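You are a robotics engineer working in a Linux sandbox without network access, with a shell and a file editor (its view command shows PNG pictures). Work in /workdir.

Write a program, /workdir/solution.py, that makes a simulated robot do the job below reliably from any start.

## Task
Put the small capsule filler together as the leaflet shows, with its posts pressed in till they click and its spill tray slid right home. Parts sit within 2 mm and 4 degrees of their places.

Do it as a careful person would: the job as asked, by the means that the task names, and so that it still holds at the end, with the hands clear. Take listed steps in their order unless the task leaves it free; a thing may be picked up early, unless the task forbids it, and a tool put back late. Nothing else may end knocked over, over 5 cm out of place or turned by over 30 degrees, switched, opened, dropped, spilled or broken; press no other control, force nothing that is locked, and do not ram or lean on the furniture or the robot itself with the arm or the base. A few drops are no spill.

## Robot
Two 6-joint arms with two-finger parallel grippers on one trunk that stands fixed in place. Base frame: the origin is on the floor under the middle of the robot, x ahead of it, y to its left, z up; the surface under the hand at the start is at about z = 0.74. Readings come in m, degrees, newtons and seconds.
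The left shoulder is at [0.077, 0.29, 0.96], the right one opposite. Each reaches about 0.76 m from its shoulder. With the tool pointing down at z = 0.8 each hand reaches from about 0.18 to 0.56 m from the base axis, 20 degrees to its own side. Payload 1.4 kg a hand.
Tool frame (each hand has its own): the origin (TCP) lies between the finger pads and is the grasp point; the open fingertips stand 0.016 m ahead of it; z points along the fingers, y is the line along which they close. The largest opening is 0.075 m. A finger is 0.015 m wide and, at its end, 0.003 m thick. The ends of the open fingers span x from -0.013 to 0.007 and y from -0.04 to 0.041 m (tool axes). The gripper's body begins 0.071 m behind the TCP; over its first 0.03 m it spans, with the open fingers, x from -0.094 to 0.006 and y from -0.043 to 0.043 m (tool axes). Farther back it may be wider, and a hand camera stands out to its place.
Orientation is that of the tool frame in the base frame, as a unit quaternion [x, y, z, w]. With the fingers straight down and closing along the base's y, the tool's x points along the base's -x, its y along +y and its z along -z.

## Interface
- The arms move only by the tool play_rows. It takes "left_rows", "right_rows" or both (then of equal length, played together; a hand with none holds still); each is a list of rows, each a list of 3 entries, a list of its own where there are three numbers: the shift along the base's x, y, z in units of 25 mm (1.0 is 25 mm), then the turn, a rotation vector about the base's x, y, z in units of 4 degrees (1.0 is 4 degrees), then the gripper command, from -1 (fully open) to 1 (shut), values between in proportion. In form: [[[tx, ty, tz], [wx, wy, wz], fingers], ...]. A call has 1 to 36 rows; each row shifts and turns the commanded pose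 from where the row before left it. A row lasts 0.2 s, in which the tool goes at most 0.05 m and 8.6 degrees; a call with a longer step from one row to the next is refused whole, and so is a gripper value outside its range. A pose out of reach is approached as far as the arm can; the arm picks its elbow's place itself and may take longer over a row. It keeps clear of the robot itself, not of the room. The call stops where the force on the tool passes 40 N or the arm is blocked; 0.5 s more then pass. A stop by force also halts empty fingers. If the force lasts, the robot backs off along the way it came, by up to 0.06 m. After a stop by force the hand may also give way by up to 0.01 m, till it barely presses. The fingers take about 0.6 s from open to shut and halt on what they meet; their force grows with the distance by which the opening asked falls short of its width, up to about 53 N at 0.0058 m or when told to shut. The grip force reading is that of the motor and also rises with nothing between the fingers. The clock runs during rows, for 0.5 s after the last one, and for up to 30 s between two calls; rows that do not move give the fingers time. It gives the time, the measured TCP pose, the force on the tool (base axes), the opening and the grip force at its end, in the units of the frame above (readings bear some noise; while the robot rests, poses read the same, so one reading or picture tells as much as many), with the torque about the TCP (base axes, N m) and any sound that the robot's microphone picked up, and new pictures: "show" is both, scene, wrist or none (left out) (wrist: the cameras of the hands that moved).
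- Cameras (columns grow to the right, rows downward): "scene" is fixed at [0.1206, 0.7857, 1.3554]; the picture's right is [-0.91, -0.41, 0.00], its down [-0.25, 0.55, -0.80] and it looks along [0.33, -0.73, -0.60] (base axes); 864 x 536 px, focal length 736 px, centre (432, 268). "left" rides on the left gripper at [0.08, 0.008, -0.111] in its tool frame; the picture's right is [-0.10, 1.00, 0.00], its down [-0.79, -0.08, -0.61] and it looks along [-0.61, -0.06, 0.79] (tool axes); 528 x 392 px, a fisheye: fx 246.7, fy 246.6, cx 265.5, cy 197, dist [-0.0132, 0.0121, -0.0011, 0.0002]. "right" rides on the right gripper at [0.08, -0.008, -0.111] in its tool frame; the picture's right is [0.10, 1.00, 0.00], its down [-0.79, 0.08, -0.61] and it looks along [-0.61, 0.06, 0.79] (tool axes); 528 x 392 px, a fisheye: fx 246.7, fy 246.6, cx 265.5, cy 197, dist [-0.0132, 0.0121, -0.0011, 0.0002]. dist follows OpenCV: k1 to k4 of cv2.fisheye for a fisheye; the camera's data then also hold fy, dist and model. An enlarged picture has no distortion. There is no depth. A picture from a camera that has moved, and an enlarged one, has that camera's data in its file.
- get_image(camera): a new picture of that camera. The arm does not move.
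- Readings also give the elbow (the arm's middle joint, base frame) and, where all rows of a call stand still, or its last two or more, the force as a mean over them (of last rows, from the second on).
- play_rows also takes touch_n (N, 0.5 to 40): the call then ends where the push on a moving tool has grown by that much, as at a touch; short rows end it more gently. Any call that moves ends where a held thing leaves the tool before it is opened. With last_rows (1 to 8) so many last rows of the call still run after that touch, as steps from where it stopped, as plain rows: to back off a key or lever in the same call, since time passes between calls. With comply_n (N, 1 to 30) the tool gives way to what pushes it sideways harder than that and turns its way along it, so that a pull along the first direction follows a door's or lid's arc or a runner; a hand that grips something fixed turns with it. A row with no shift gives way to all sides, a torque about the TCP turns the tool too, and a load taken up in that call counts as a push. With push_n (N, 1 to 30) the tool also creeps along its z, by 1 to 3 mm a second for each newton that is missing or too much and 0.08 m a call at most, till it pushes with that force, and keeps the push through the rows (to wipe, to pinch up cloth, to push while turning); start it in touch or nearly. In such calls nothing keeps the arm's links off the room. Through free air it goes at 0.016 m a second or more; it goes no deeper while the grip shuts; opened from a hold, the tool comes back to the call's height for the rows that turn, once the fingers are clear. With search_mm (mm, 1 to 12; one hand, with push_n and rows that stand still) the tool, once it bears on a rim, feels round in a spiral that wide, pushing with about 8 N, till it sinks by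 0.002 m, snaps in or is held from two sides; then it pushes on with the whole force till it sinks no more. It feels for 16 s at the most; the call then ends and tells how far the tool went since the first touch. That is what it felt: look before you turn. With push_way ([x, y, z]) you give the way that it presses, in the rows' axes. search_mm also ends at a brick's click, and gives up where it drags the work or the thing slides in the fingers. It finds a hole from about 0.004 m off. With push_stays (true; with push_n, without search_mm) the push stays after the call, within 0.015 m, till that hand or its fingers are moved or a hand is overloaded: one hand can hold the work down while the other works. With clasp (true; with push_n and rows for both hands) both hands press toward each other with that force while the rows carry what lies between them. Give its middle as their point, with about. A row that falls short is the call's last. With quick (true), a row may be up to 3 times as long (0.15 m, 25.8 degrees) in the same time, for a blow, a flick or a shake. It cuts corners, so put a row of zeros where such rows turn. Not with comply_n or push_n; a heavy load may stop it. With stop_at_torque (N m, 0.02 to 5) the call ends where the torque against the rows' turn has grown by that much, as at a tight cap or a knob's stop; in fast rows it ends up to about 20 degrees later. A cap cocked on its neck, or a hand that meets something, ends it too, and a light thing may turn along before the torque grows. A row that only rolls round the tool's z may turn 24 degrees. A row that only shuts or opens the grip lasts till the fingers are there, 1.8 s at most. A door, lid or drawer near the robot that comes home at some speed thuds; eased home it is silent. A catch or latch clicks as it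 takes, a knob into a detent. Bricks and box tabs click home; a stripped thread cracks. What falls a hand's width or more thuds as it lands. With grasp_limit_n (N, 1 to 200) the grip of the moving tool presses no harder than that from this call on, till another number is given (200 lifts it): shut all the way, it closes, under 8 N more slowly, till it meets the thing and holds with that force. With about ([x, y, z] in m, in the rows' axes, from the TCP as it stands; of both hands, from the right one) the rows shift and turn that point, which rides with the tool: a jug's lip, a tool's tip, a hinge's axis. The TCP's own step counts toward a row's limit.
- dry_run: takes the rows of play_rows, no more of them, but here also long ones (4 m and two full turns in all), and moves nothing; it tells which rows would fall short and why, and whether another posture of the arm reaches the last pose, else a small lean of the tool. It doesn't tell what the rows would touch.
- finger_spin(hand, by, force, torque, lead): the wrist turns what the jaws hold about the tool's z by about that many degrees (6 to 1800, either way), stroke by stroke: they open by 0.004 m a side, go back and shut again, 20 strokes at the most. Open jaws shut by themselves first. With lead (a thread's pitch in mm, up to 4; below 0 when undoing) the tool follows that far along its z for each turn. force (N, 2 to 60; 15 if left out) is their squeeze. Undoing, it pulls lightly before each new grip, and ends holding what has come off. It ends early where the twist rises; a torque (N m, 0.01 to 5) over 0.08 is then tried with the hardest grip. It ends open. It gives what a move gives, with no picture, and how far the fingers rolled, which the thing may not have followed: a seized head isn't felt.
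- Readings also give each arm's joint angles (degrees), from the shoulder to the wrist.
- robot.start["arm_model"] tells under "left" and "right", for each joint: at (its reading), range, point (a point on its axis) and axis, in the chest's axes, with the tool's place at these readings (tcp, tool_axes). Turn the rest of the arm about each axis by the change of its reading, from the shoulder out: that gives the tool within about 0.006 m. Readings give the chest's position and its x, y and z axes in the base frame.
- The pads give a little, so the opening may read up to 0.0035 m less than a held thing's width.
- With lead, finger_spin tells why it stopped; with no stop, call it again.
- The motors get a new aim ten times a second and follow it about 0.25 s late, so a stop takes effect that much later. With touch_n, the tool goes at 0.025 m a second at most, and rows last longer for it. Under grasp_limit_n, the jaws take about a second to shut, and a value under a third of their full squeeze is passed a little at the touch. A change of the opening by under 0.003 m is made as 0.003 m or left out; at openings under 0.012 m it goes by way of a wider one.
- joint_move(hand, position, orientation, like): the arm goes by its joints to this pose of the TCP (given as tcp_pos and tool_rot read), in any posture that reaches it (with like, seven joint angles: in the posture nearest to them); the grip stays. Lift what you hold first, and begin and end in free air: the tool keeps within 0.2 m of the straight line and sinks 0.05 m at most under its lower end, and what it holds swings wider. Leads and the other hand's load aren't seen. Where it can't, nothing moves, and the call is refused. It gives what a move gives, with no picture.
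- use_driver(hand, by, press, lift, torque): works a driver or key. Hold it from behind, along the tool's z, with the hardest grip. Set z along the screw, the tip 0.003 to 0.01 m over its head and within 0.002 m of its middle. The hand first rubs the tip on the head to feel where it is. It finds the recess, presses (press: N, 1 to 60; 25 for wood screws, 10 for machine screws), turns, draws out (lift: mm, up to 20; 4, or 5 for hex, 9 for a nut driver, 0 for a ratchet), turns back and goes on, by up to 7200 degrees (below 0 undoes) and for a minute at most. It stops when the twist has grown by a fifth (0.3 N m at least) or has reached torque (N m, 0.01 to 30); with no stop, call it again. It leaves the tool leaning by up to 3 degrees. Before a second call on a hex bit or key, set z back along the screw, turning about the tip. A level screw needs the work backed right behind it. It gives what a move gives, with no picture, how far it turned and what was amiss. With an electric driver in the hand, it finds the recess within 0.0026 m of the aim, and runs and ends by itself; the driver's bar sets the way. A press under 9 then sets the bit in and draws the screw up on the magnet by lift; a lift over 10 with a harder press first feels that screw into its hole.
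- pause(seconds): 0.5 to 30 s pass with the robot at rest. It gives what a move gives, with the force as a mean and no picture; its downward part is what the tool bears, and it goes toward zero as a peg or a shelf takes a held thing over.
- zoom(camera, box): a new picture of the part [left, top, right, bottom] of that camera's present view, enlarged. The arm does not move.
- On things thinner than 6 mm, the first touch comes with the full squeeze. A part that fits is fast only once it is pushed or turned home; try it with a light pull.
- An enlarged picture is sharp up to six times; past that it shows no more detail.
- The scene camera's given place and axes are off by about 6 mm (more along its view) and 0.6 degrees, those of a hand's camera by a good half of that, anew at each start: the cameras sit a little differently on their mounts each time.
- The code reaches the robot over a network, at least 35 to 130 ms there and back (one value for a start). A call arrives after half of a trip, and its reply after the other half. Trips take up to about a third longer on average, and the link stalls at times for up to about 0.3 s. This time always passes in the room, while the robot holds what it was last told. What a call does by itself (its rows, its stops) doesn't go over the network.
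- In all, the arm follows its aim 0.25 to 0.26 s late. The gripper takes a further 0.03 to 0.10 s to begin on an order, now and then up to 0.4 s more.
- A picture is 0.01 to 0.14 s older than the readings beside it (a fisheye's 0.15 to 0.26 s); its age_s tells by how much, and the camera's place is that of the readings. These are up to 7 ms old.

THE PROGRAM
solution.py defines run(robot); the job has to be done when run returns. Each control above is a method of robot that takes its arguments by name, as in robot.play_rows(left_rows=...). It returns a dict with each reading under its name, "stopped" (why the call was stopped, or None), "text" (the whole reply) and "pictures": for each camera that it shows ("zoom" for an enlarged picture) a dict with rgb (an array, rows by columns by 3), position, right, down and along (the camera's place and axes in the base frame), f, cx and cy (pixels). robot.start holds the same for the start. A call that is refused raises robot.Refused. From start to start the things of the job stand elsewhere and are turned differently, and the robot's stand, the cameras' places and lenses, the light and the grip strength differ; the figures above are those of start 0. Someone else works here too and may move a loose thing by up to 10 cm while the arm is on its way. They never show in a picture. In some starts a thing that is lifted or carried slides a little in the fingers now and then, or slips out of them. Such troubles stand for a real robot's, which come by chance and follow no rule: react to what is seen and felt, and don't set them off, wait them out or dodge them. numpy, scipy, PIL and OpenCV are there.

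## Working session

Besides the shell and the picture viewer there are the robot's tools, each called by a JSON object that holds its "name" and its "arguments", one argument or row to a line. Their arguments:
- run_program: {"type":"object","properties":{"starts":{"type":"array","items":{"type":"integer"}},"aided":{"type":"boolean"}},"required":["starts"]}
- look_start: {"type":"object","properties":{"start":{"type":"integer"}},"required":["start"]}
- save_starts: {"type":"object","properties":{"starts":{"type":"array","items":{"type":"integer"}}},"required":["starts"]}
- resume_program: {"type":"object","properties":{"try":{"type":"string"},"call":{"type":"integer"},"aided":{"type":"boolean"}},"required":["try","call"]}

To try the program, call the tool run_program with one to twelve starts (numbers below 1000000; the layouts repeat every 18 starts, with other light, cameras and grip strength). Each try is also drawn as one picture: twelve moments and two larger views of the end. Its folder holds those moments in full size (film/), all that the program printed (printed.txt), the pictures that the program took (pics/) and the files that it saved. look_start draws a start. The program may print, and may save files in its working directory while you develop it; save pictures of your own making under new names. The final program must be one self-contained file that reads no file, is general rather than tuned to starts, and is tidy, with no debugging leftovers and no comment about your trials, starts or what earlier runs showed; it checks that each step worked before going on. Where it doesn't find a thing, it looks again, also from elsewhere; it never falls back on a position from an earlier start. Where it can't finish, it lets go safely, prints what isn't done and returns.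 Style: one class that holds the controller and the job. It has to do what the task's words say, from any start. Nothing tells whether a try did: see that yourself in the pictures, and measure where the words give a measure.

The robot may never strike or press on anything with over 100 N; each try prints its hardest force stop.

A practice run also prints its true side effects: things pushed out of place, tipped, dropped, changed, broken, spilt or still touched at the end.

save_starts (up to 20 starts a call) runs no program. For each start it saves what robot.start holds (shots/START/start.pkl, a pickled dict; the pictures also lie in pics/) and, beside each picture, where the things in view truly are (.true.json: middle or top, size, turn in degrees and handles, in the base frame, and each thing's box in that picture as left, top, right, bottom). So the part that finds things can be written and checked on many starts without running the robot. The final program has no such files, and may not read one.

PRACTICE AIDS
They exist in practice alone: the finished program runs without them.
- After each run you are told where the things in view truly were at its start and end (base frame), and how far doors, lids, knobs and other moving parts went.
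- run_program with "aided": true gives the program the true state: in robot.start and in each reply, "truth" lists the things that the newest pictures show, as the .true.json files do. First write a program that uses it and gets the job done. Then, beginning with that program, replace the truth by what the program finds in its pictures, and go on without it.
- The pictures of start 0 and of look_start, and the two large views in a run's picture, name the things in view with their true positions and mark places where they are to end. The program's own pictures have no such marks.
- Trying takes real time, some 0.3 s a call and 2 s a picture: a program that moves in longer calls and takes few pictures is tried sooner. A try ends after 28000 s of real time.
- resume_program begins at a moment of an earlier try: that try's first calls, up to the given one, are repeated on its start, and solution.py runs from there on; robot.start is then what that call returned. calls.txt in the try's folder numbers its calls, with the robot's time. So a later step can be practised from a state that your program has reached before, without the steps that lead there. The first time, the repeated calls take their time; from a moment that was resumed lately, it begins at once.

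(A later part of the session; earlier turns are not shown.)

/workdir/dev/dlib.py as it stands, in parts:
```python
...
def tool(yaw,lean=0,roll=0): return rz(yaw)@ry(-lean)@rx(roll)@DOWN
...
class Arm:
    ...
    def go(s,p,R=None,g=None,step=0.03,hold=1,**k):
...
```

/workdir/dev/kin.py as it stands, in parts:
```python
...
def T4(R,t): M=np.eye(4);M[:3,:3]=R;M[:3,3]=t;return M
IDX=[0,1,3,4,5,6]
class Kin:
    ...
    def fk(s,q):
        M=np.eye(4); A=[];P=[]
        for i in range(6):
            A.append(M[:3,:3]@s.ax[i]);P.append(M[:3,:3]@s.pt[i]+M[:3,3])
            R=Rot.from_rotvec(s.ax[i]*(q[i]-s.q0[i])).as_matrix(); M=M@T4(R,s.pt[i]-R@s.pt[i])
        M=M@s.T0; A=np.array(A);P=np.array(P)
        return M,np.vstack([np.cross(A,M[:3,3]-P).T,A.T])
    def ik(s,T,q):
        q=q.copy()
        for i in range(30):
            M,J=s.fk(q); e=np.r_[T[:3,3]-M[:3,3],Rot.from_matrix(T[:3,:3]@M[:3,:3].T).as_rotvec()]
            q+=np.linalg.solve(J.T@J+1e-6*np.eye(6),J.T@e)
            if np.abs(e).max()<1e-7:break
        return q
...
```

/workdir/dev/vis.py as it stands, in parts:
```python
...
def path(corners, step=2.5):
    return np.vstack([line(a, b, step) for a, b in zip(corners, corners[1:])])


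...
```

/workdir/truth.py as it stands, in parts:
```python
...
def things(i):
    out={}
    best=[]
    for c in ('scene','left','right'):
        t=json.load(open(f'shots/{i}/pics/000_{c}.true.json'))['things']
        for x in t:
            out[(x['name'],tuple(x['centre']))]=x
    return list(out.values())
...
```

```bash
cd /workdir; cat dev/dlib.py; cat dev/kin.py; cat dev/mont.py; cat truth.py
```

```text
import numpy as np, pickle, cv2
from scipy.spatial.transform import Rotation as Rot
DOWN=np.diag([-1.,1,-1])
def rz(a): return Rot.from_euler('z',a,degrees=True).as_matrix()
def ry(a): return Rot.from_euler('y',a,degrees=True).as_matrix()
def rx(a): return Rot.from_euler('x',a,degrees=True).as_matrix()
def tool(yaw,lean=0,roll=0): return rz(yaw)@ry(-lean)@rx(roll)@DOWN
def project(p,X):
    X=np.atleast_2d(X)
    R=np.array([p['right'],p['down'],p['along']]); c=(X-p['position'])@R.T
    if p.get('model')=='fisheye':
        r=np.hypot(c[:,0],c[:,1]); th=np.arctan2(r,c[:,2]); k=p['dist']
        d=th*(1+k[0]*th**2+k[1]*th**4+k[2]*th**6+k[3]*th**8)/np.maximum(r,1e-9)
        return np.c_[p['f']*c[:,0]*d+p['cx'],p['fy']*c[:,1]*d+p['cy']]
    return np.c_[p['f']*c[:,0]/c[:,2]+p['cx'],p['f']*c[:,1]/c[:,2]+p['cy']]
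class Arm:
    def __init__(s,robot,h):
        s.robot=robot;s.h=h;s.r=robot.start
        s.p=np.array(s.r[h+'_tcp_pos']);s.R=Rot.from_quat(s.r[h+'_tool_rot']).as_matrix();s.g=-1
        s.log=[]
        s.cam={k:v for k,v in robot.start['pictures'][h].items() if k!='rgb'} if h in robot.start['pictures'] else None
        if s.cam is not None:
            s.cp=s.R.T@(s.cam['position']-s.p); s.cR=s.R.T@np.array([s.cam['right'],s.cam['down'],s.cam['along']]).T
    @property
    def pos(s): return np.array(s.r[s.h+'_tcp_pos'])
    @property
    def rot(s): return Rot.from_quat(s.r[s.h+'_tool_rot']).as_matrix()
    @property
    def q(s): return np.array(s.r[s.h+'_joint angles'])
    def play(s,rows,**k):
        s.r=s.robot.play_rows(**{s.h+'_rows':rows},**k)
        if s.r['stopped']: print('STOP',s.r['stopped'])
        return s.r
    def go(s,p,R=None,g=None,step=0.03,hold=1,**k):
        p=np.array(p,float); R=s.R if R is None else R
        if g is not None: s.g=g
        w=Rot.from_matrix(R@s.R.T).as_rotvec(degrees=True); d=p-s.p
        n=int(max(1,np.ceil(np.linalg.norm(d)/step),np.ceil(np.linalg.norm(w)/7)))
        rows=[[list(d/n/0.025),list(w/n/4),s.g]]*n+[[[0,0,0],[0,0,0],s.g]]*hold
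        s.p=p;s.R=R
        for i in range(0,len(rows),36): s.play(rows[i:i+36],**k)
        return s.r
    def camnow(s):
        c=dict(s.cam); c['position']=s.pos+s.rot@s.cp; M=s.rot@s.cR
        c['right'],c['down'],c['along']=M.T
        return c
    def zoom_at(s,X,rad,tag=None):
        c=s.camnow(); u=project(c,X)[0]; d=np.linalg.norm(np.array(X)-c['position']); h=246*rad/d
        box=[int(max(0,u[0]-h)),int(max(0,u[1]-h)),int(min(528,u[0]+h)),int(min(392,u[1]+h))]
        return s.zoom(box,tag)
    def zoom(s,box,tag=None):
        z=s.robot.zoom(camera=s.h,box=box)['pictures']['zoom']
        s.log.append(dict(pic=z,tag=tag,box=box,r={k:v for k,v in s.r.items() if k not in('pictures','text')},cmd=(s.p,s.R)))
        return z
    def image(s,tag=None):
        z=s.robot.get_image(camera=s.h)['pictures'][s.h]
        s.log.append(dict(pic=z,tag=tag,r={k:v for k,v in s.r.items() if k not in('pictures','text')},cmd=(s.p,s.R)))
        return z
    def save(s): pickle.dump(s.log,open(s.h+'.pkl','wb'))
def find(robot,name):
    return [t for t in robot.start['truth'] if t['name']==name]
import sys; sys.path.insert(0,'/workdir/dev')
from dlib import *
def T4(R,t): M=np.eye(4);M[:3,:3]=R;M[:3,3]=t;return M
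IDX=[0,1,3,4,5,6]
class Kin:
    def __init__(s,start,h):
        m=start['arm_model'][h]; c=np.array(start['chest position'])
        s.q0=np.radians(np.array(m['at'])[IDX]); s.pt=np.array(m['point'])[IDX]+c; s.ax=np.array(m['axis'])[IDX]; s.ax/=np.linalg.norm(s.ax,axis=1)[:,None]
        R=np.array(m['tool_axes']).T; u,_,v=np.linalg.svd(R); s.T0=T4(u@v,np.array(m['tcp'])+c); s.rng=np.radians(np.array(m['range'])[IDX])
    def fk(s,q):
        M=np.eye(4); A=[];P=[]
        for i in range(6):
            A.append(M[:3,:3]@s.ax[i]);P.append(M[:3,:3]@s.pt[i]+M[:3,3])
            R=Rot.from_rotvec(s.ax[i]*(q[i]-s.q0[i])).as_matrix(); M=M@T4(R,s.pt[i]-R@s.pt[i])
        M=M@s.T0; A=np.array(A);P=np.array(P)
        return M,np.vstack([np.cross(A,M[:3,3]-P).T,A.T])
    def ik(s,T,q):
        q=q.copy()
        for i in range(30):
            M,J=s.fk(q); e=np.r_[T[:3,3]-M[:3,3],Rot.from_matrix(T[:3,:3]@M[:3,:3].T).as_rotvec()]
            q+=np.linalg.solve(J.T@J+1e-6*np.eye(6),J.T@e)
            if np.abs(e).max()<1e-7:break
        return q
if __name__=='__main__':
    np.set_printoptions(precision=2,suppress=True,linewidth=200)
    st=pickle.load(open('/workdir/shots/0/start.pkl','rb')); K=Kin(st,'right')
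    for e in pickle.load(open('/workdir/runs/004_start0/right.pkl','rb'))[:18]:
        r=e['r'];q=np.radians(np.array(r['right_joint angles'])[IDX]); M,J=K.fk(q)
        qc=K.ik(T4(e['cmd'][1],e['cmd'][0]),q)
        print((M[:3,3]-r['right_tcp_pos'])*1000,Rot.from_matrix(M[:3,:3]@Rot.from_quat(r['right_tool_rot']).as_matrix().T).as_rotvec(degrees=True),'cmd-q',np.degrees(qc-q),'tau',J.T@np.r_[r['right_mean force'],r['right_wrist_torque']])
import sys,cv2,numpy as np,pickle,glob
def mont(ims,cols=4,w=480,h=None,out='/workdir/pics/m.png',labels=None):
    h=h or w
    o=[]
    for i,im in enumerate(ims):
        s=min(w/im.shape[1],h/im.shape[0]); r=cv2.resize(im,None,fx=s,fy=s,interpolation=cv2.INTER_AREA if s<1 else cv2.INTER_CUBIC)
        c=np.zeros((h,w,3),np.uint8); r=r[:h,:w]; c[:r.shape[0],:r.shape[1]]=r
        cv2.putText(c,str(labels[i] if labels else i),(4,18),0,0.55,(0,255,255),2); o.append(c)
    while len(o)%cols: o.append(np.zeros((h,w,3),np.uint8))
    cv2.imwrite(out,np.vstack([np.hstack(o[i:i+cols]) for i in range(0,len(o),cols)]))
if __name__=='__main__':
    log=pickle.load(open(sys.argv[1],'rb'))
    idx=eval(sys.argv[2]) if len(sys.argv)>2 else range(len(log))
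    cols=int(sys.argv[3]) if len(sys.argv)>3 else 4
    w=int(sys.argv[4]) if len(sys.argv)>4 else 400
    mont([log[i]['pic']['rgb'][...,::-1] for i in idx],cols,w,labels=list(idx))
import json,pickle,glob
def things(i):
    out={}
    best=[]
    for c in ('scene','left','right'):
        t=json.load(open(f'shots/{i}/pics/000_{c}.true.json'))['things']
        for x in t:
            out[(x['name'],tuple(x['centre']))]=x
    return list(out.values())
if __name__=='__main__':
  for i in range(18):
    t=things(i)
    print('---',i)
    for n in ['filler base','spill tray','spacer','post tray','plate tray','narrow tamper','narrow body plate']:
        print('   ',n,[(x['centre'],x['yaw'],x['tilt']) for x in t if x['name']==n])
    print('   tilted',[(x['name'],x['tilt']) for x in t if x['tilt']], set(x['name'] for x in t)-{'filler base','spill tray','spacer','post tray','plate tray','narrow tamper','narrow body plate','guide post','narrow middle plate','narrow capping plate'})
```

View /workdir/start0/pics/000_scene.png

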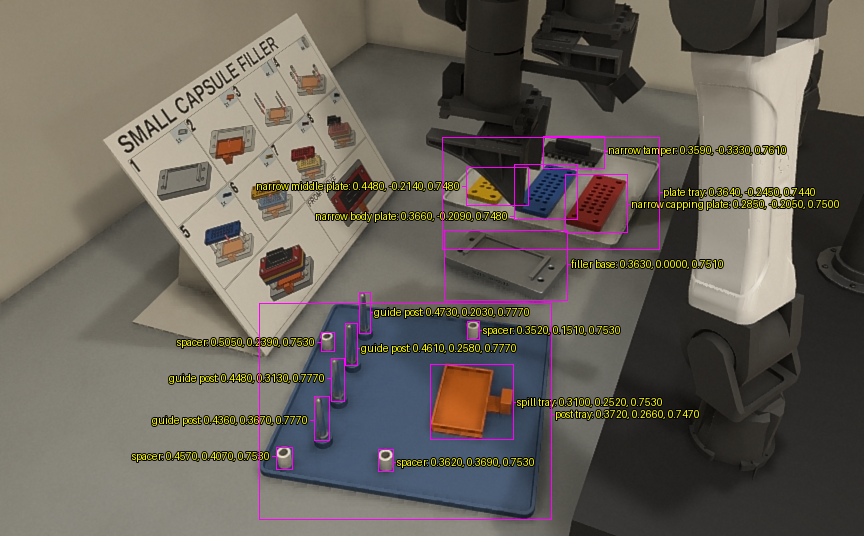

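```bash
cd /workdir; python3 dev/mont.py runs/008_start0/left.pkl "range(20)" 5 380; python3 -c "
import json
for t in json.load(open('runs/008_start0/truth.json')): print(t)
" | cut -c1-260
```

```text
{'name': 'filler base', 'centre': [0.363, 0.0, 0.751], 'size': [0.152, 0.08, 0.022], 'yaw': 171.0, 'tilt': 0, 'foot_top_z': [0.74, 0.762]}
{'name': 'spill tray', 'centre': [0.31, 0.252, 0.753], 'size': [0.1, 0.082, 0.018], 'yaw': -77.0, 'tilt': 0, 'foot_top_z': [0.744, 0.762]}
{'name': 'spacer', 'centre': [0.505, 0.239, 0.753], 'size': [0.014, 0.014, 0.018], 'yaw': -165.0, 'tilt': 0, 'foot_top_z': [0.744, 0.762]}
{'name': 'spacer', 'centre': [0.457, 0.407, 0.753], 'size': [0.014, 0.014, 0.018], 'yaw': -67.0, 'tilt': 0, 'foot_top_z': [0.744, 0.762]}
{'name': 'spacer', 'centre': [0.362, 0.369, 0.753], 'size': [0.014, 0.014, 0.018], 'yaw': 67.0, 'tilt': 0, 'foot_top_z': [0.744, 0.762]}
{'name': 'spacer', 'centre': [0.352, 0.151, 0.753], 'size': [0.014, 0.014, 0.018], 'yaw': -156.0, 'tilt': 0, 'foot_top_z': [0.744, 0.762]}
{'name': 'narrow body plate', 'centre': [0.366, -0.209, 0.748], 'size': [0.146, 0.054, 0.009], 'yaw': -93.0, 'tilt': 0, 'foot_top_z': [0.744, 0.753]}
{'name': 'narrow middle plate', 'centre': [0.448, -0.214, 0.748], 'size': [0.146, 0.054, 0.009], 'yaw': -93.0, 'tilt': 0, 'foot_top_z': [0.744, 0.753]}
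{'name': 'narrow capping plate', 'centre': [0.285, -0.205, 0.75], 'size': [0.146, 0.054, 0.012], 'yaw': -93.0, 'tilt': 0, 'foot_top_z': [0.744, 0.756]}
{'name': 'narrow tamper', 'centre': [0.359, -0.333, 0.761], 'size': [0.098, 0.038, 0.034], 'yaw': -3.0, 'tilt': 0, 'foot_top_z': [0.744, 0.778]}
{'name': 'guide post', 'centre': [0.436, 0.367, 0.777], 'size': [0.012, 0.012, 0.067], 'yaw': -77.0, 'tilt': 0, 'foot_top_z': [0.744, 0.811]}
{'name': 'guide post', 'centre': [0.448, 0.313, 0.777], 'size': [0.012, 0.012, 0.067], 'yaw': -77.0, 'tilt': 0, 'foot_top_z': [0.744, 0.811]}
{'name': 'guide post', 'centre': [0.461, 0.258, 0.777], 'size': [0.012, 0.012, 0.067], 'yaw': -77.0, 'tilt': 0, 'foot_top_z': [0.744, 0.811]}
{'name': 'guide post', 'centre': [0.473, 0.203, 0.777], 'size': [0.012, 0.012, 0.067], 'yaw': -77.0, 'tilt': 0, 'foot_top_z': [0.744, 0.811]}
{'name': 'post tray', 'centre': [0.372, 0.266, 0.747], 'size': [0.27, 0.28, 0.014], 'yaw': -77.0, 'tilt': 0, 'foot_top_z': [0.74, 0.754]}
{'name': 'plate tray', 'centre': [0.364, -0.245, 0.744], 'size': [0.27, 0.28, 0.008], 'yaw': -93.0, 'tilt': 0, 'foot_top_z': [0.74, 0.748]}Traceback (most recent call last):
  File "/workdir/dev/mont.py", line 16, in <module>
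    mont([log[i]['pic']['rgb'][...,::-1] for i in idx],cols,w,labels=list(idx))
          ~~~^^^
IndexError: list index out of range
```

View /workdir/pics/m.png

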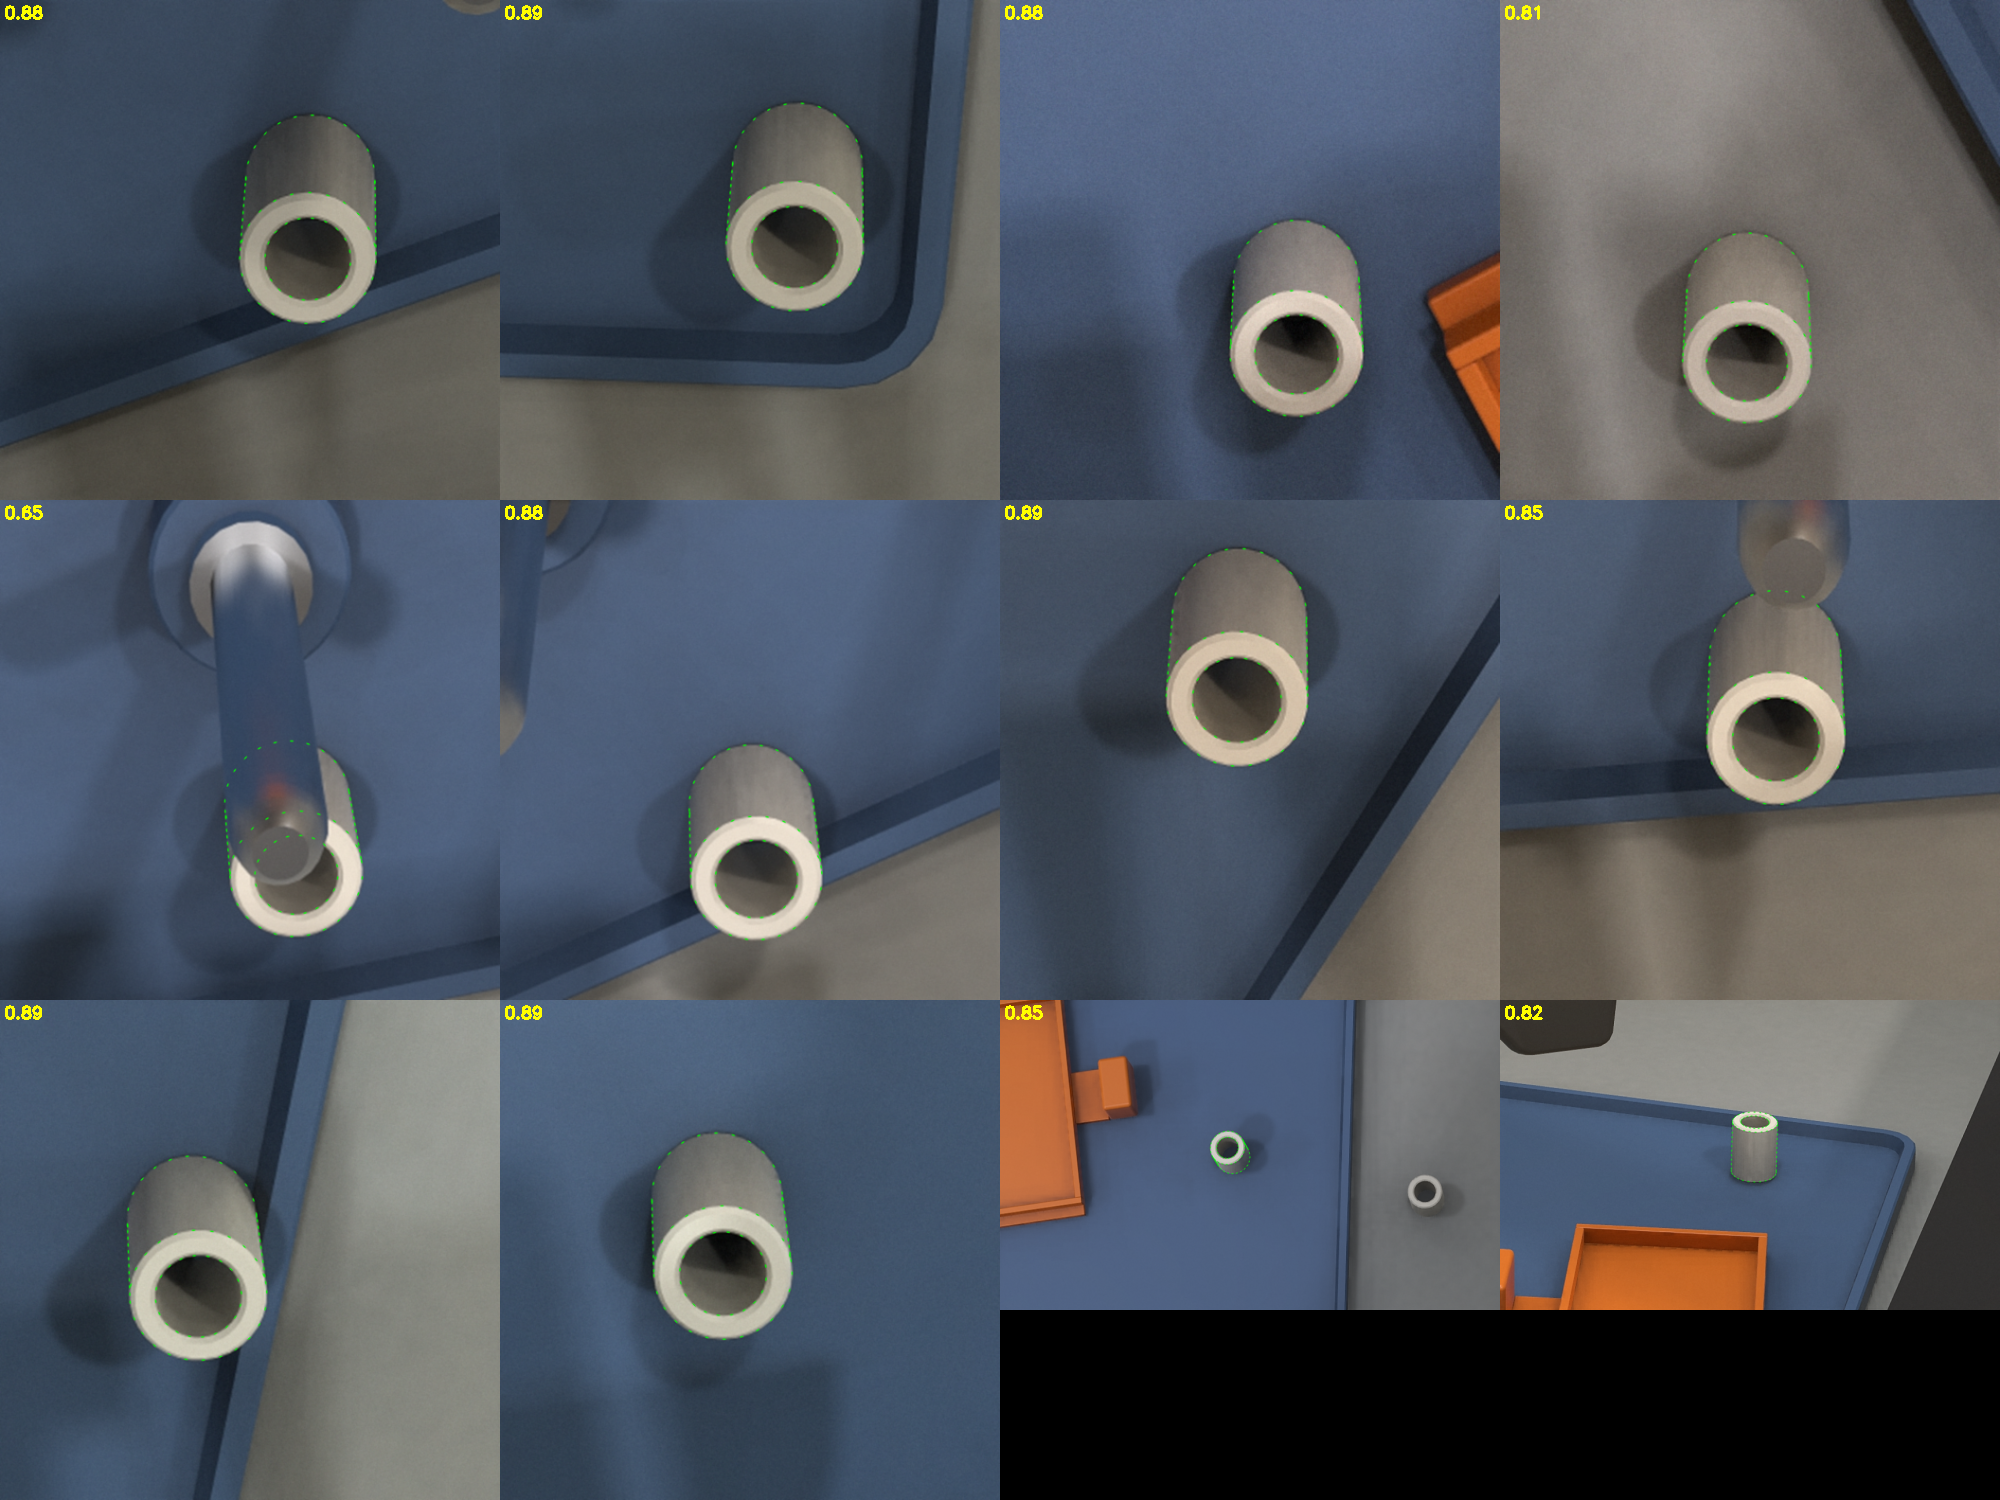

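```bash
cd /workdir; python3 dev/mont.py runs/008_start0/left.pkl "range(18)" 6 330; cp pics/m2.png pics/m3.png
```

```text
(no output)
```

View /workdir/pics/m.png

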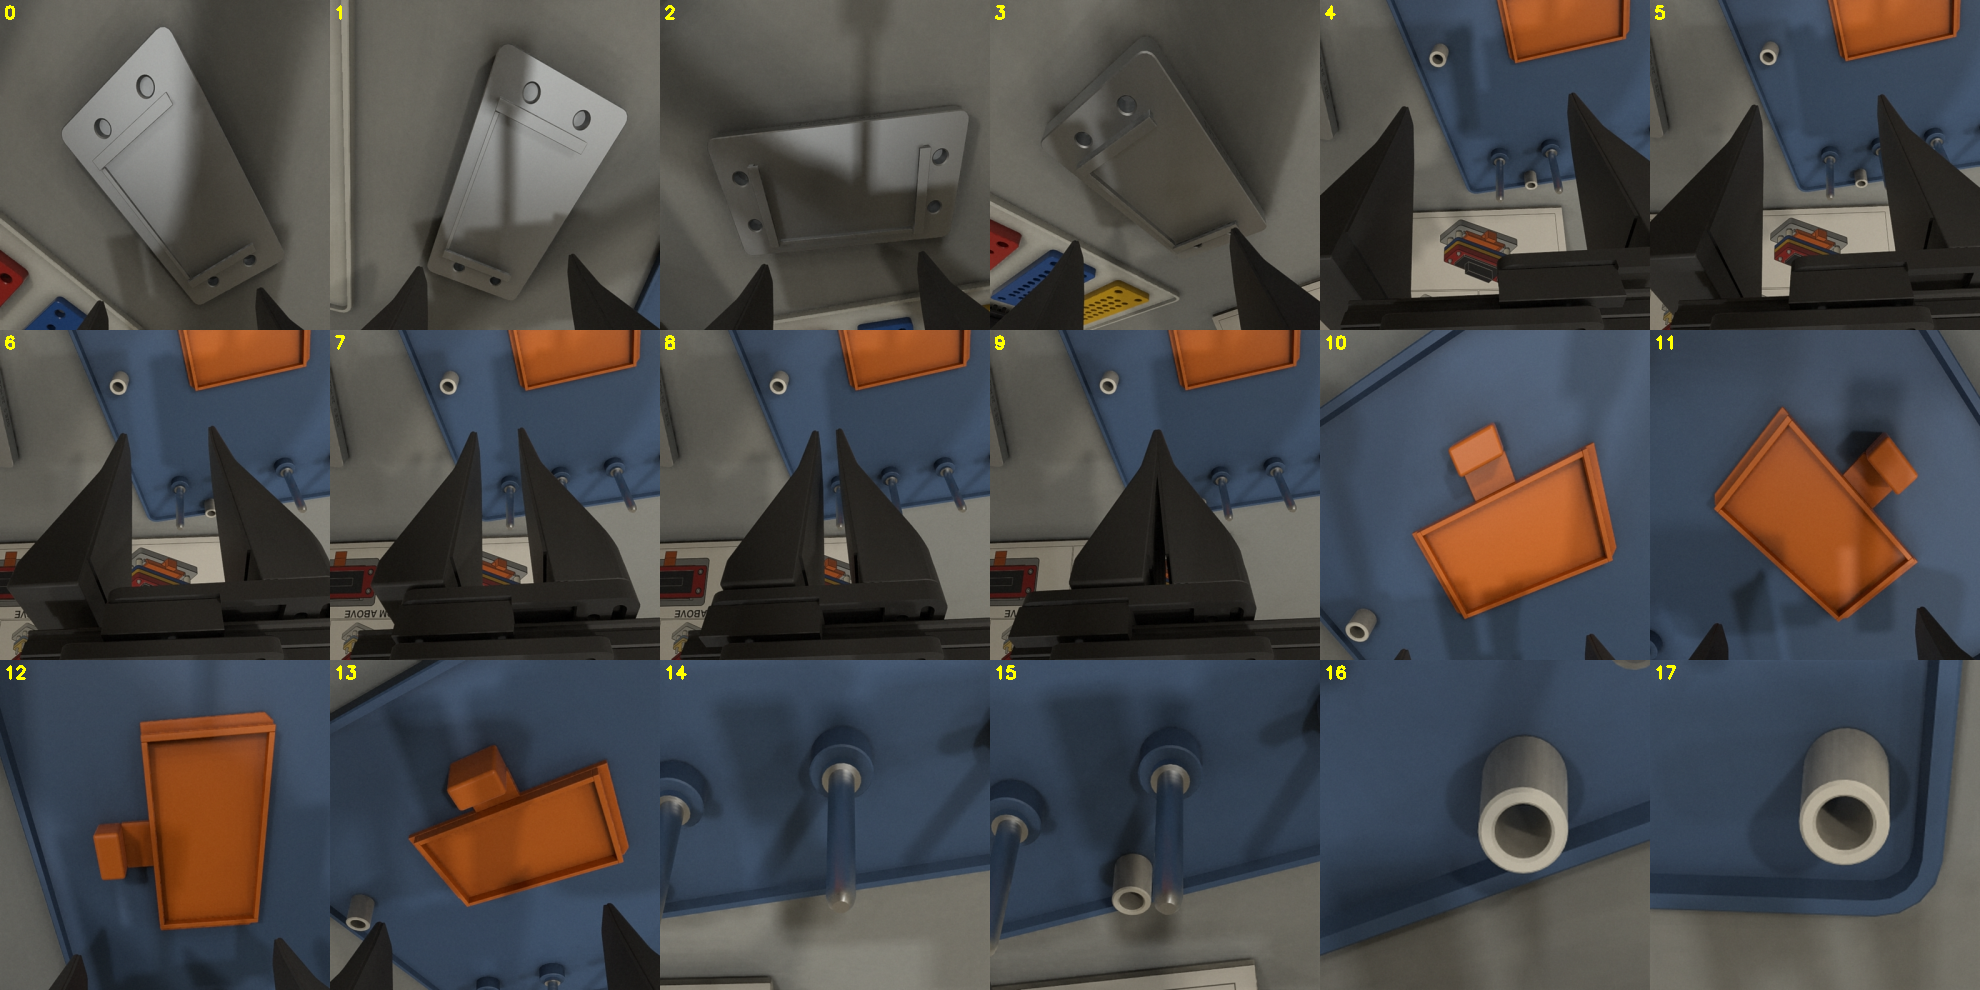

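View /workdir/pics/m3.png

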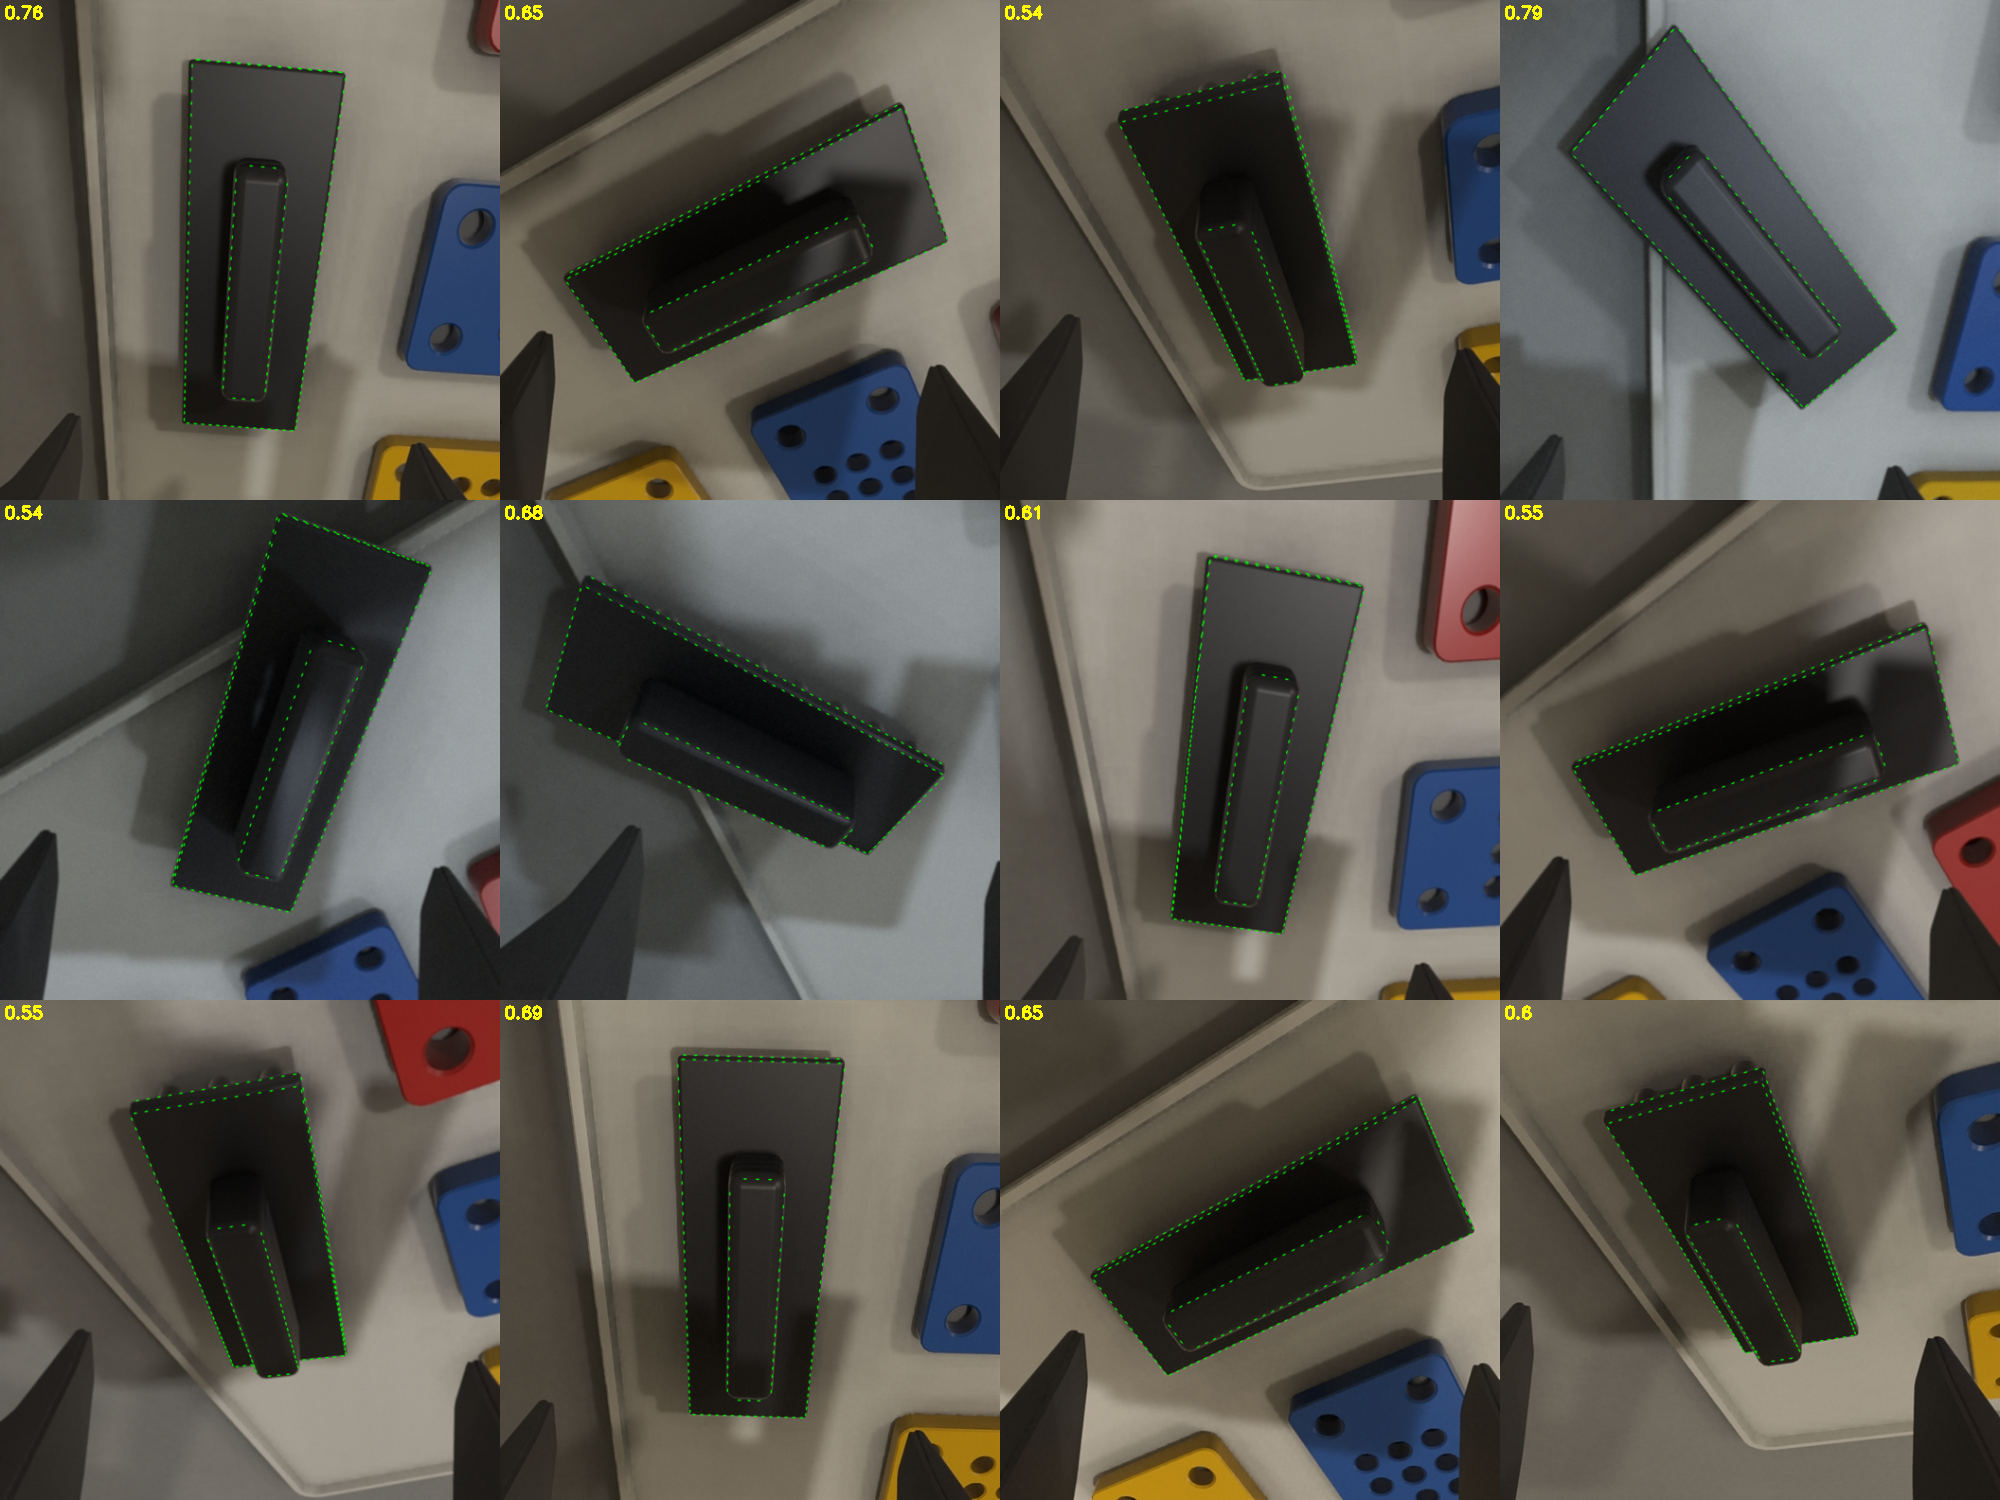

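```bash
cd /workdir; python3 - <<'E'
import pickle,numpy as np,sys
sys.path.insert(0,'.')
np.set_printoptions(precision=4,suppress=True,linewidth=200)
s=pickle.load(open('shots/0/start.pkl','rb'))
print(s.keys()); 
for h in('left','right'):
    for k,v in s['arm_model'][h].items(): print(h,k,v)
from truth import things
for i in range(18):
    t=things(i); o=[]
    for n in ['filler base','spill tray','narrow middle plate','narrow body plate','narrow tamper']:
        x=[x for x in t if x['name']==n]
        if not x: o.append('-');continue
        x=x[0];c=np.array(x['centre'][:2])
        o.append('%s (%.3f %.3f y%4d) L%.2f R%.3f'%(n.split()[-2 if 'plate' in n else -1][:4],*c,x['yaw'],np.hypot(*(c-[.06,.3])),np.hypot(*(c-[.06,-.3]))))
    print(i,' | '.join(o))
E
```

```text
dict_keys(['stopped', 'text', 'time', 'left_tcp_pos', 'left_tool_rot', 'left_wrist_force', 'left_wrist_torque', 'left_finger_gap', 'left_gripper_force', 'left_joint angles', 'left_elbow', 'right_tcp_pos', 'right_tool_rot', 'right_wrist_force', 'right_wrist_torque', 'right_finger_gap', 'right_gripper_force', 'right_joint angles', 'right_elbow', 'chest position', 'chest axes', 'pictures', 'arm_model'])
left at [31.39, 16.21, 0.0, 90.23, 73.52, 90.37, 31.09]
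left range [[-148.0, 173.0], [-88.0, 118.0], [0.0, 0.0], [2.0, 175.0], [-88.0, 88.0], [2.0, 178.0], [-118.0, 118.0]]
left point [[0.06, 0.3, -0.0409], [0.0771, 0.2896, 0.0], [0.0771, 0.2896, 0.0], [0.14, 0.2512, 0.2535], [0.3551, 0.1199, 0.2417], [0.3888, 0.0994, 0.1677], [0.3553, 0.1201, 0.1324]]
left axis [[0.0, 0.0, -1.0], [0.5208, 0.8537, 0.0], [0.0, 0.0, 0.0], [0.5208, 0.8537, 0.0], [0.5208, 0.8537, 0.0], [0.8537, -0.5208, 0.0005], [-0.0039, -0.0053, 1.0]]
left slides [False, False, False, False, False, False, False]
left tcp [0.3118, 0.121, 0.0012]
left tool_axes [[-1.0, 0.0052, -0.0038], [0.0052, 1.0, 0.0053], [0.0039, 0.0053, -1.0]]
right at [42.21, 12.84, 0.0, 86.98, 79.89, 90.29, 41.93]
right range [[-148.0, 173.0], [-88.0, 118.0], [0.0, 0.0], [2.0, 175.0], [-88.0, 88.0], [2.0, 178.0], [-118.0, 118.0]]
right point [[0.06, -0.3, -0.0409], [0.0748, -0.2865, 0.0], [0.0748, -0.2865, 0.0], [0.1182, -0.2471, 0.2574], [0.3046, -0.0781, 0.2747], [0.3342, -0.0513, 0.2009], [0.3052, -0.0778, 0.1654]]
right axis [[0.0, 0.0, 1.0], [-0.6719, 0.7407, 0.0], [0.0, 0.0, 0.0], [-0.6719, 0.7407, 0.0], [-0.6719, 0.7407, 0.0], [-0.7407, -0.6718, -0.005], [0.0072, -0.0004, -1.0]]
right slides [False, False, False, False, False, False, False]
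right tcp [0.2621, -0.0781, 0.0341]
right tool_axes [[-1.0, -0.005, -0.0072], [-0.005, 1.0, -0.0005], [0.0072, -0.0004, -1.0]]
0 base (0.363 0.000 y 171) L0.43 R0.426 | tray (0.310 0.252 y -77) L0.25 R0.606 | midd (0.448 -0.214 y -93) L0.64 R0.397 | body (0.366 -0.209 y -93) L0.59 R0.319 | tamp (0.359 -0.333 y  -3) L0.70 R0.301
1 base (0.441 -0.068 y  99) L0.53 R0.446 | tray (0.383 0.217 y -81) L0.33 R0.610 | midd (0.535 -0.286 y -82) L0.75 R0.475 | body (0.454 -0.298 y -82) L0.72 R0.394 | tamp (0.375 -0.461 y   6) L0.82 R0.354
2 base (0.401 0.092 y-139) L0.40 R0.520 | tray (0.280 0.333 y -85) L0.22 R0.670 | midd (0.427 -0.215 y -91) L0.63 R0.377 | body (0.345 -0.213 y -91) L0.59 R0.298 | tamp (0.421 -0.359 y -94) L0.75 R0.366
3 base (0.451 0.101 y -52) L0.44 R0.560 | tray (0.294 0.444 y 111) L0.27 R0.780 | midd (0.470 -0.129 y -85) L0.59 R0.444 | body (0.389 -0.136 y -85) L0.55 R0.368 | tamp (0.392 -0.314 y-175) L0.70 R0.332
4 base (0.496 0.051 y   7) L0.50 R0.560 | tray (0.386 0.368 y  50) L0.33 R0.743 | midd (0.554 -0.156 y -81) L0.67 R0.515 | body (0.473 -0.169 y -81) L0.62 R0.433 | tamp (0.492 -0.291 y   9) L0.73 R0.432
5 base (0.443 0.042 y  63) L0.46 R0.513 | tray (0.357 0.346 y -68) L0.30 R0.711 | midd (0.558 -0.224 y -95) L0.72 R0.504 | body (0.476 -0.217 y -95) L0.66 R0.424 | tamp (0.465 -0.341 y  -5) L0.76 R0.407
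6 base (0.439 -0.152 y -65) L0.59 R0.407 | tray (0.275 0.143 y-128) L0.27 R0.492 | midd (0.457 -0.384 y -94) L0.79 R0.406 | body (0.375 -0.378 y -94) L0.75 R0.325 | tamp (0.330 -0.503 y -27) L0.85 R0.338
7 base (0.420 -0.105 y-111) L0.54 R0.409 | tray (0.355 0.148 y -83) L0.33 R0.536 | midd (0.475 -0.321 y -94) L0.75 R0.416 | body (0.393 -0.316 y -94) L0.70 R0.333 | tamp (0.439 -0.443 y  18) L0.83 R0.405
8 base (0.439 0.015 y-121) L0.47 R0.493 | tray (0.346 0.325 y -89) L0.29 R0.687 | midd (0.483 -0.224 y -80) L0.67 R0.430 | body (0.402 -0.238 y -80) L0.64 R0.348 | tamp (0.423 -0.360 y  10) L0.75 R0.368
9 base (0.463 -0.085 y -53) L0.56 R0.457 | tray (0.336 0.168 y -83) L0.31 R0.543 | midd (0.471 -0.339 y -91) L0.76 R0.413 | body (0.389 -0.337 y -91) L0.72 R0.331 | tamp (0.465 -0.458 y-162) L0.86 R0.435
10 base (0.420 0.036 y -38) L0.45 R0.492 | tray (0.358 0.338 y  13) L0.30 R0.704 | midd (0.419 -0.173 y -70) L0.59 R0.381 | body (0.342 -0.201 y -70) L0.57 R0.299 | tamp (0.377 -0.341 y  65) L0.72 R0.320
11 base (0.443 -0.021 y-157) L0.50 R0.474 | tray (0.270 0.248 y 103) L0.22 R0.587 | midd (0.484 -0.328 y -95) L0.76 R0.425 | body (0.403 -0.322 y -95) L0.71 R0.344 | tamp (0.321 -0.466 y 175) L0.81 R0.309
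12 base (0.337 0.049 y  56) L0.37 R0.446 | tray (0.308 0.359 y 155) L0.25 R0.704 | midd (0.423 -0.165 y -81) L0.59 R0.387 | body (0.342 -0.177 y -81) L0.55 R0.308 | tamp (0.331 -0.300 y  -3) L0.66 R0.271
13 base (0.378 0.051 y 178) L0.40 R0.474 | tray (0.369 0.337 y -97) L0.31 R0.708 | midd (0.511 -0.156 y -82) L0.64 R0.473 | body (0.430 -0.168 y -82) L0.60 R0.393 | tamp (0.448 -0.291 y   8) L0.71 R0.388
14 base (0.489 -0.035 y -46) L0.54 R0.504 | tray (0.399 0.225 y -88) L0.35 R0.625 | midd (0.534 -0.268 y -69) L0.74 R0.475 | body (0.458 -0.297 y -69) L0.72 R0.398 | tamp (0.554 -0.392 y   7) L0.85 R0.502
15 base (0.438 -0.076 y  95) L0.53 R0.439 | tray (0.400 0.210 y-102) L0.35 R0.613 | midd (0.555 -0.338 y-105) L0.81 R0.496 | body (0.476 -0.316 y-105) L0.74 R0.416 | tamp (0.443 -0.436 y -15) L0.83 R0.406
16 base (0.403 0.003 y -93) L0.45 R0.458 | tray (0.374 0.315 y  67) L0.31 R0.691 | midd (0.510 -0.250 y -96) L0.71 R0.453 | body (0.429 -0.242 y -96) L0.66 R0.374 | tamp (0.417 -0.366 y  -6) L0.76 R0.363
17 base (0.528 0.025 y  19) L0.54 R0.570 | tray (0.367 0.293 y -62) L0.31 R0.668 | midd (0.585 -0.192 y -90) L0.72 R0.536 | body (0.503 -0.192 y -90) L0.66 R0.456 | tamp (0.502 -0.316 y   0) L0.76 R0.442
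```

```bash
cd /workdir; cat > solution.py <<'E'
import sys; sys.path.insert(0,'/workdir/dev')
from kin import *
def run(robot):
    out={}
    A=Arm(robot,'left');K=Kin(robot.start,'left')
    A.go([0.36,0.05,0.95],tool(-40,10));A.go([0.36,0.05,0.86],tool(-40,10))
    print(A.r['text'])
    qc=K.ik(T4(A.R,A.p),np.radians(A.q[IDX])); q0=qc.copy(); st={'T':K.fk(qc)[0]}
    log=[]
    def play(qs):
        rows=[]
        for q in qs:
            T=K.fk(q)[0]; P=st['T']
            rows.append([list((T[:3,3]-P[:3,3])/.025),list(Rot.from_matrix(T[:3,:3]@P[:3,:3].T).as_rotvec(degrees=True)/4),-1]); st['T']=T
        t=A.r['time'];A.play(rows); log.append((np.degrees(qs[-1]-q0),A.q[IDX]-np.degrees(q0),A.r['time']-t,A.r['left_wrist_force']))
    for v in list(range(1,11))+list(range(9,-11,-1))+list(range(-9,1)): play([q0+np.radians(0.2*v)])
    play([q0]*10)
    for rep in range(4):
        s=1 if rep%2 else -1
        play([q0+np.radians(3*s)]*2)
        n=2 if rep<2 else 1
        play([q0+np.radians(a*(-1)**i*-s) for i,a in enumerate(np.linspace(1.4,0.1,10)) for _ in range(n)]+[q0])
    pickle.dump(log,open('log.pkl','wb'))
E
```

```text
(no output)
```

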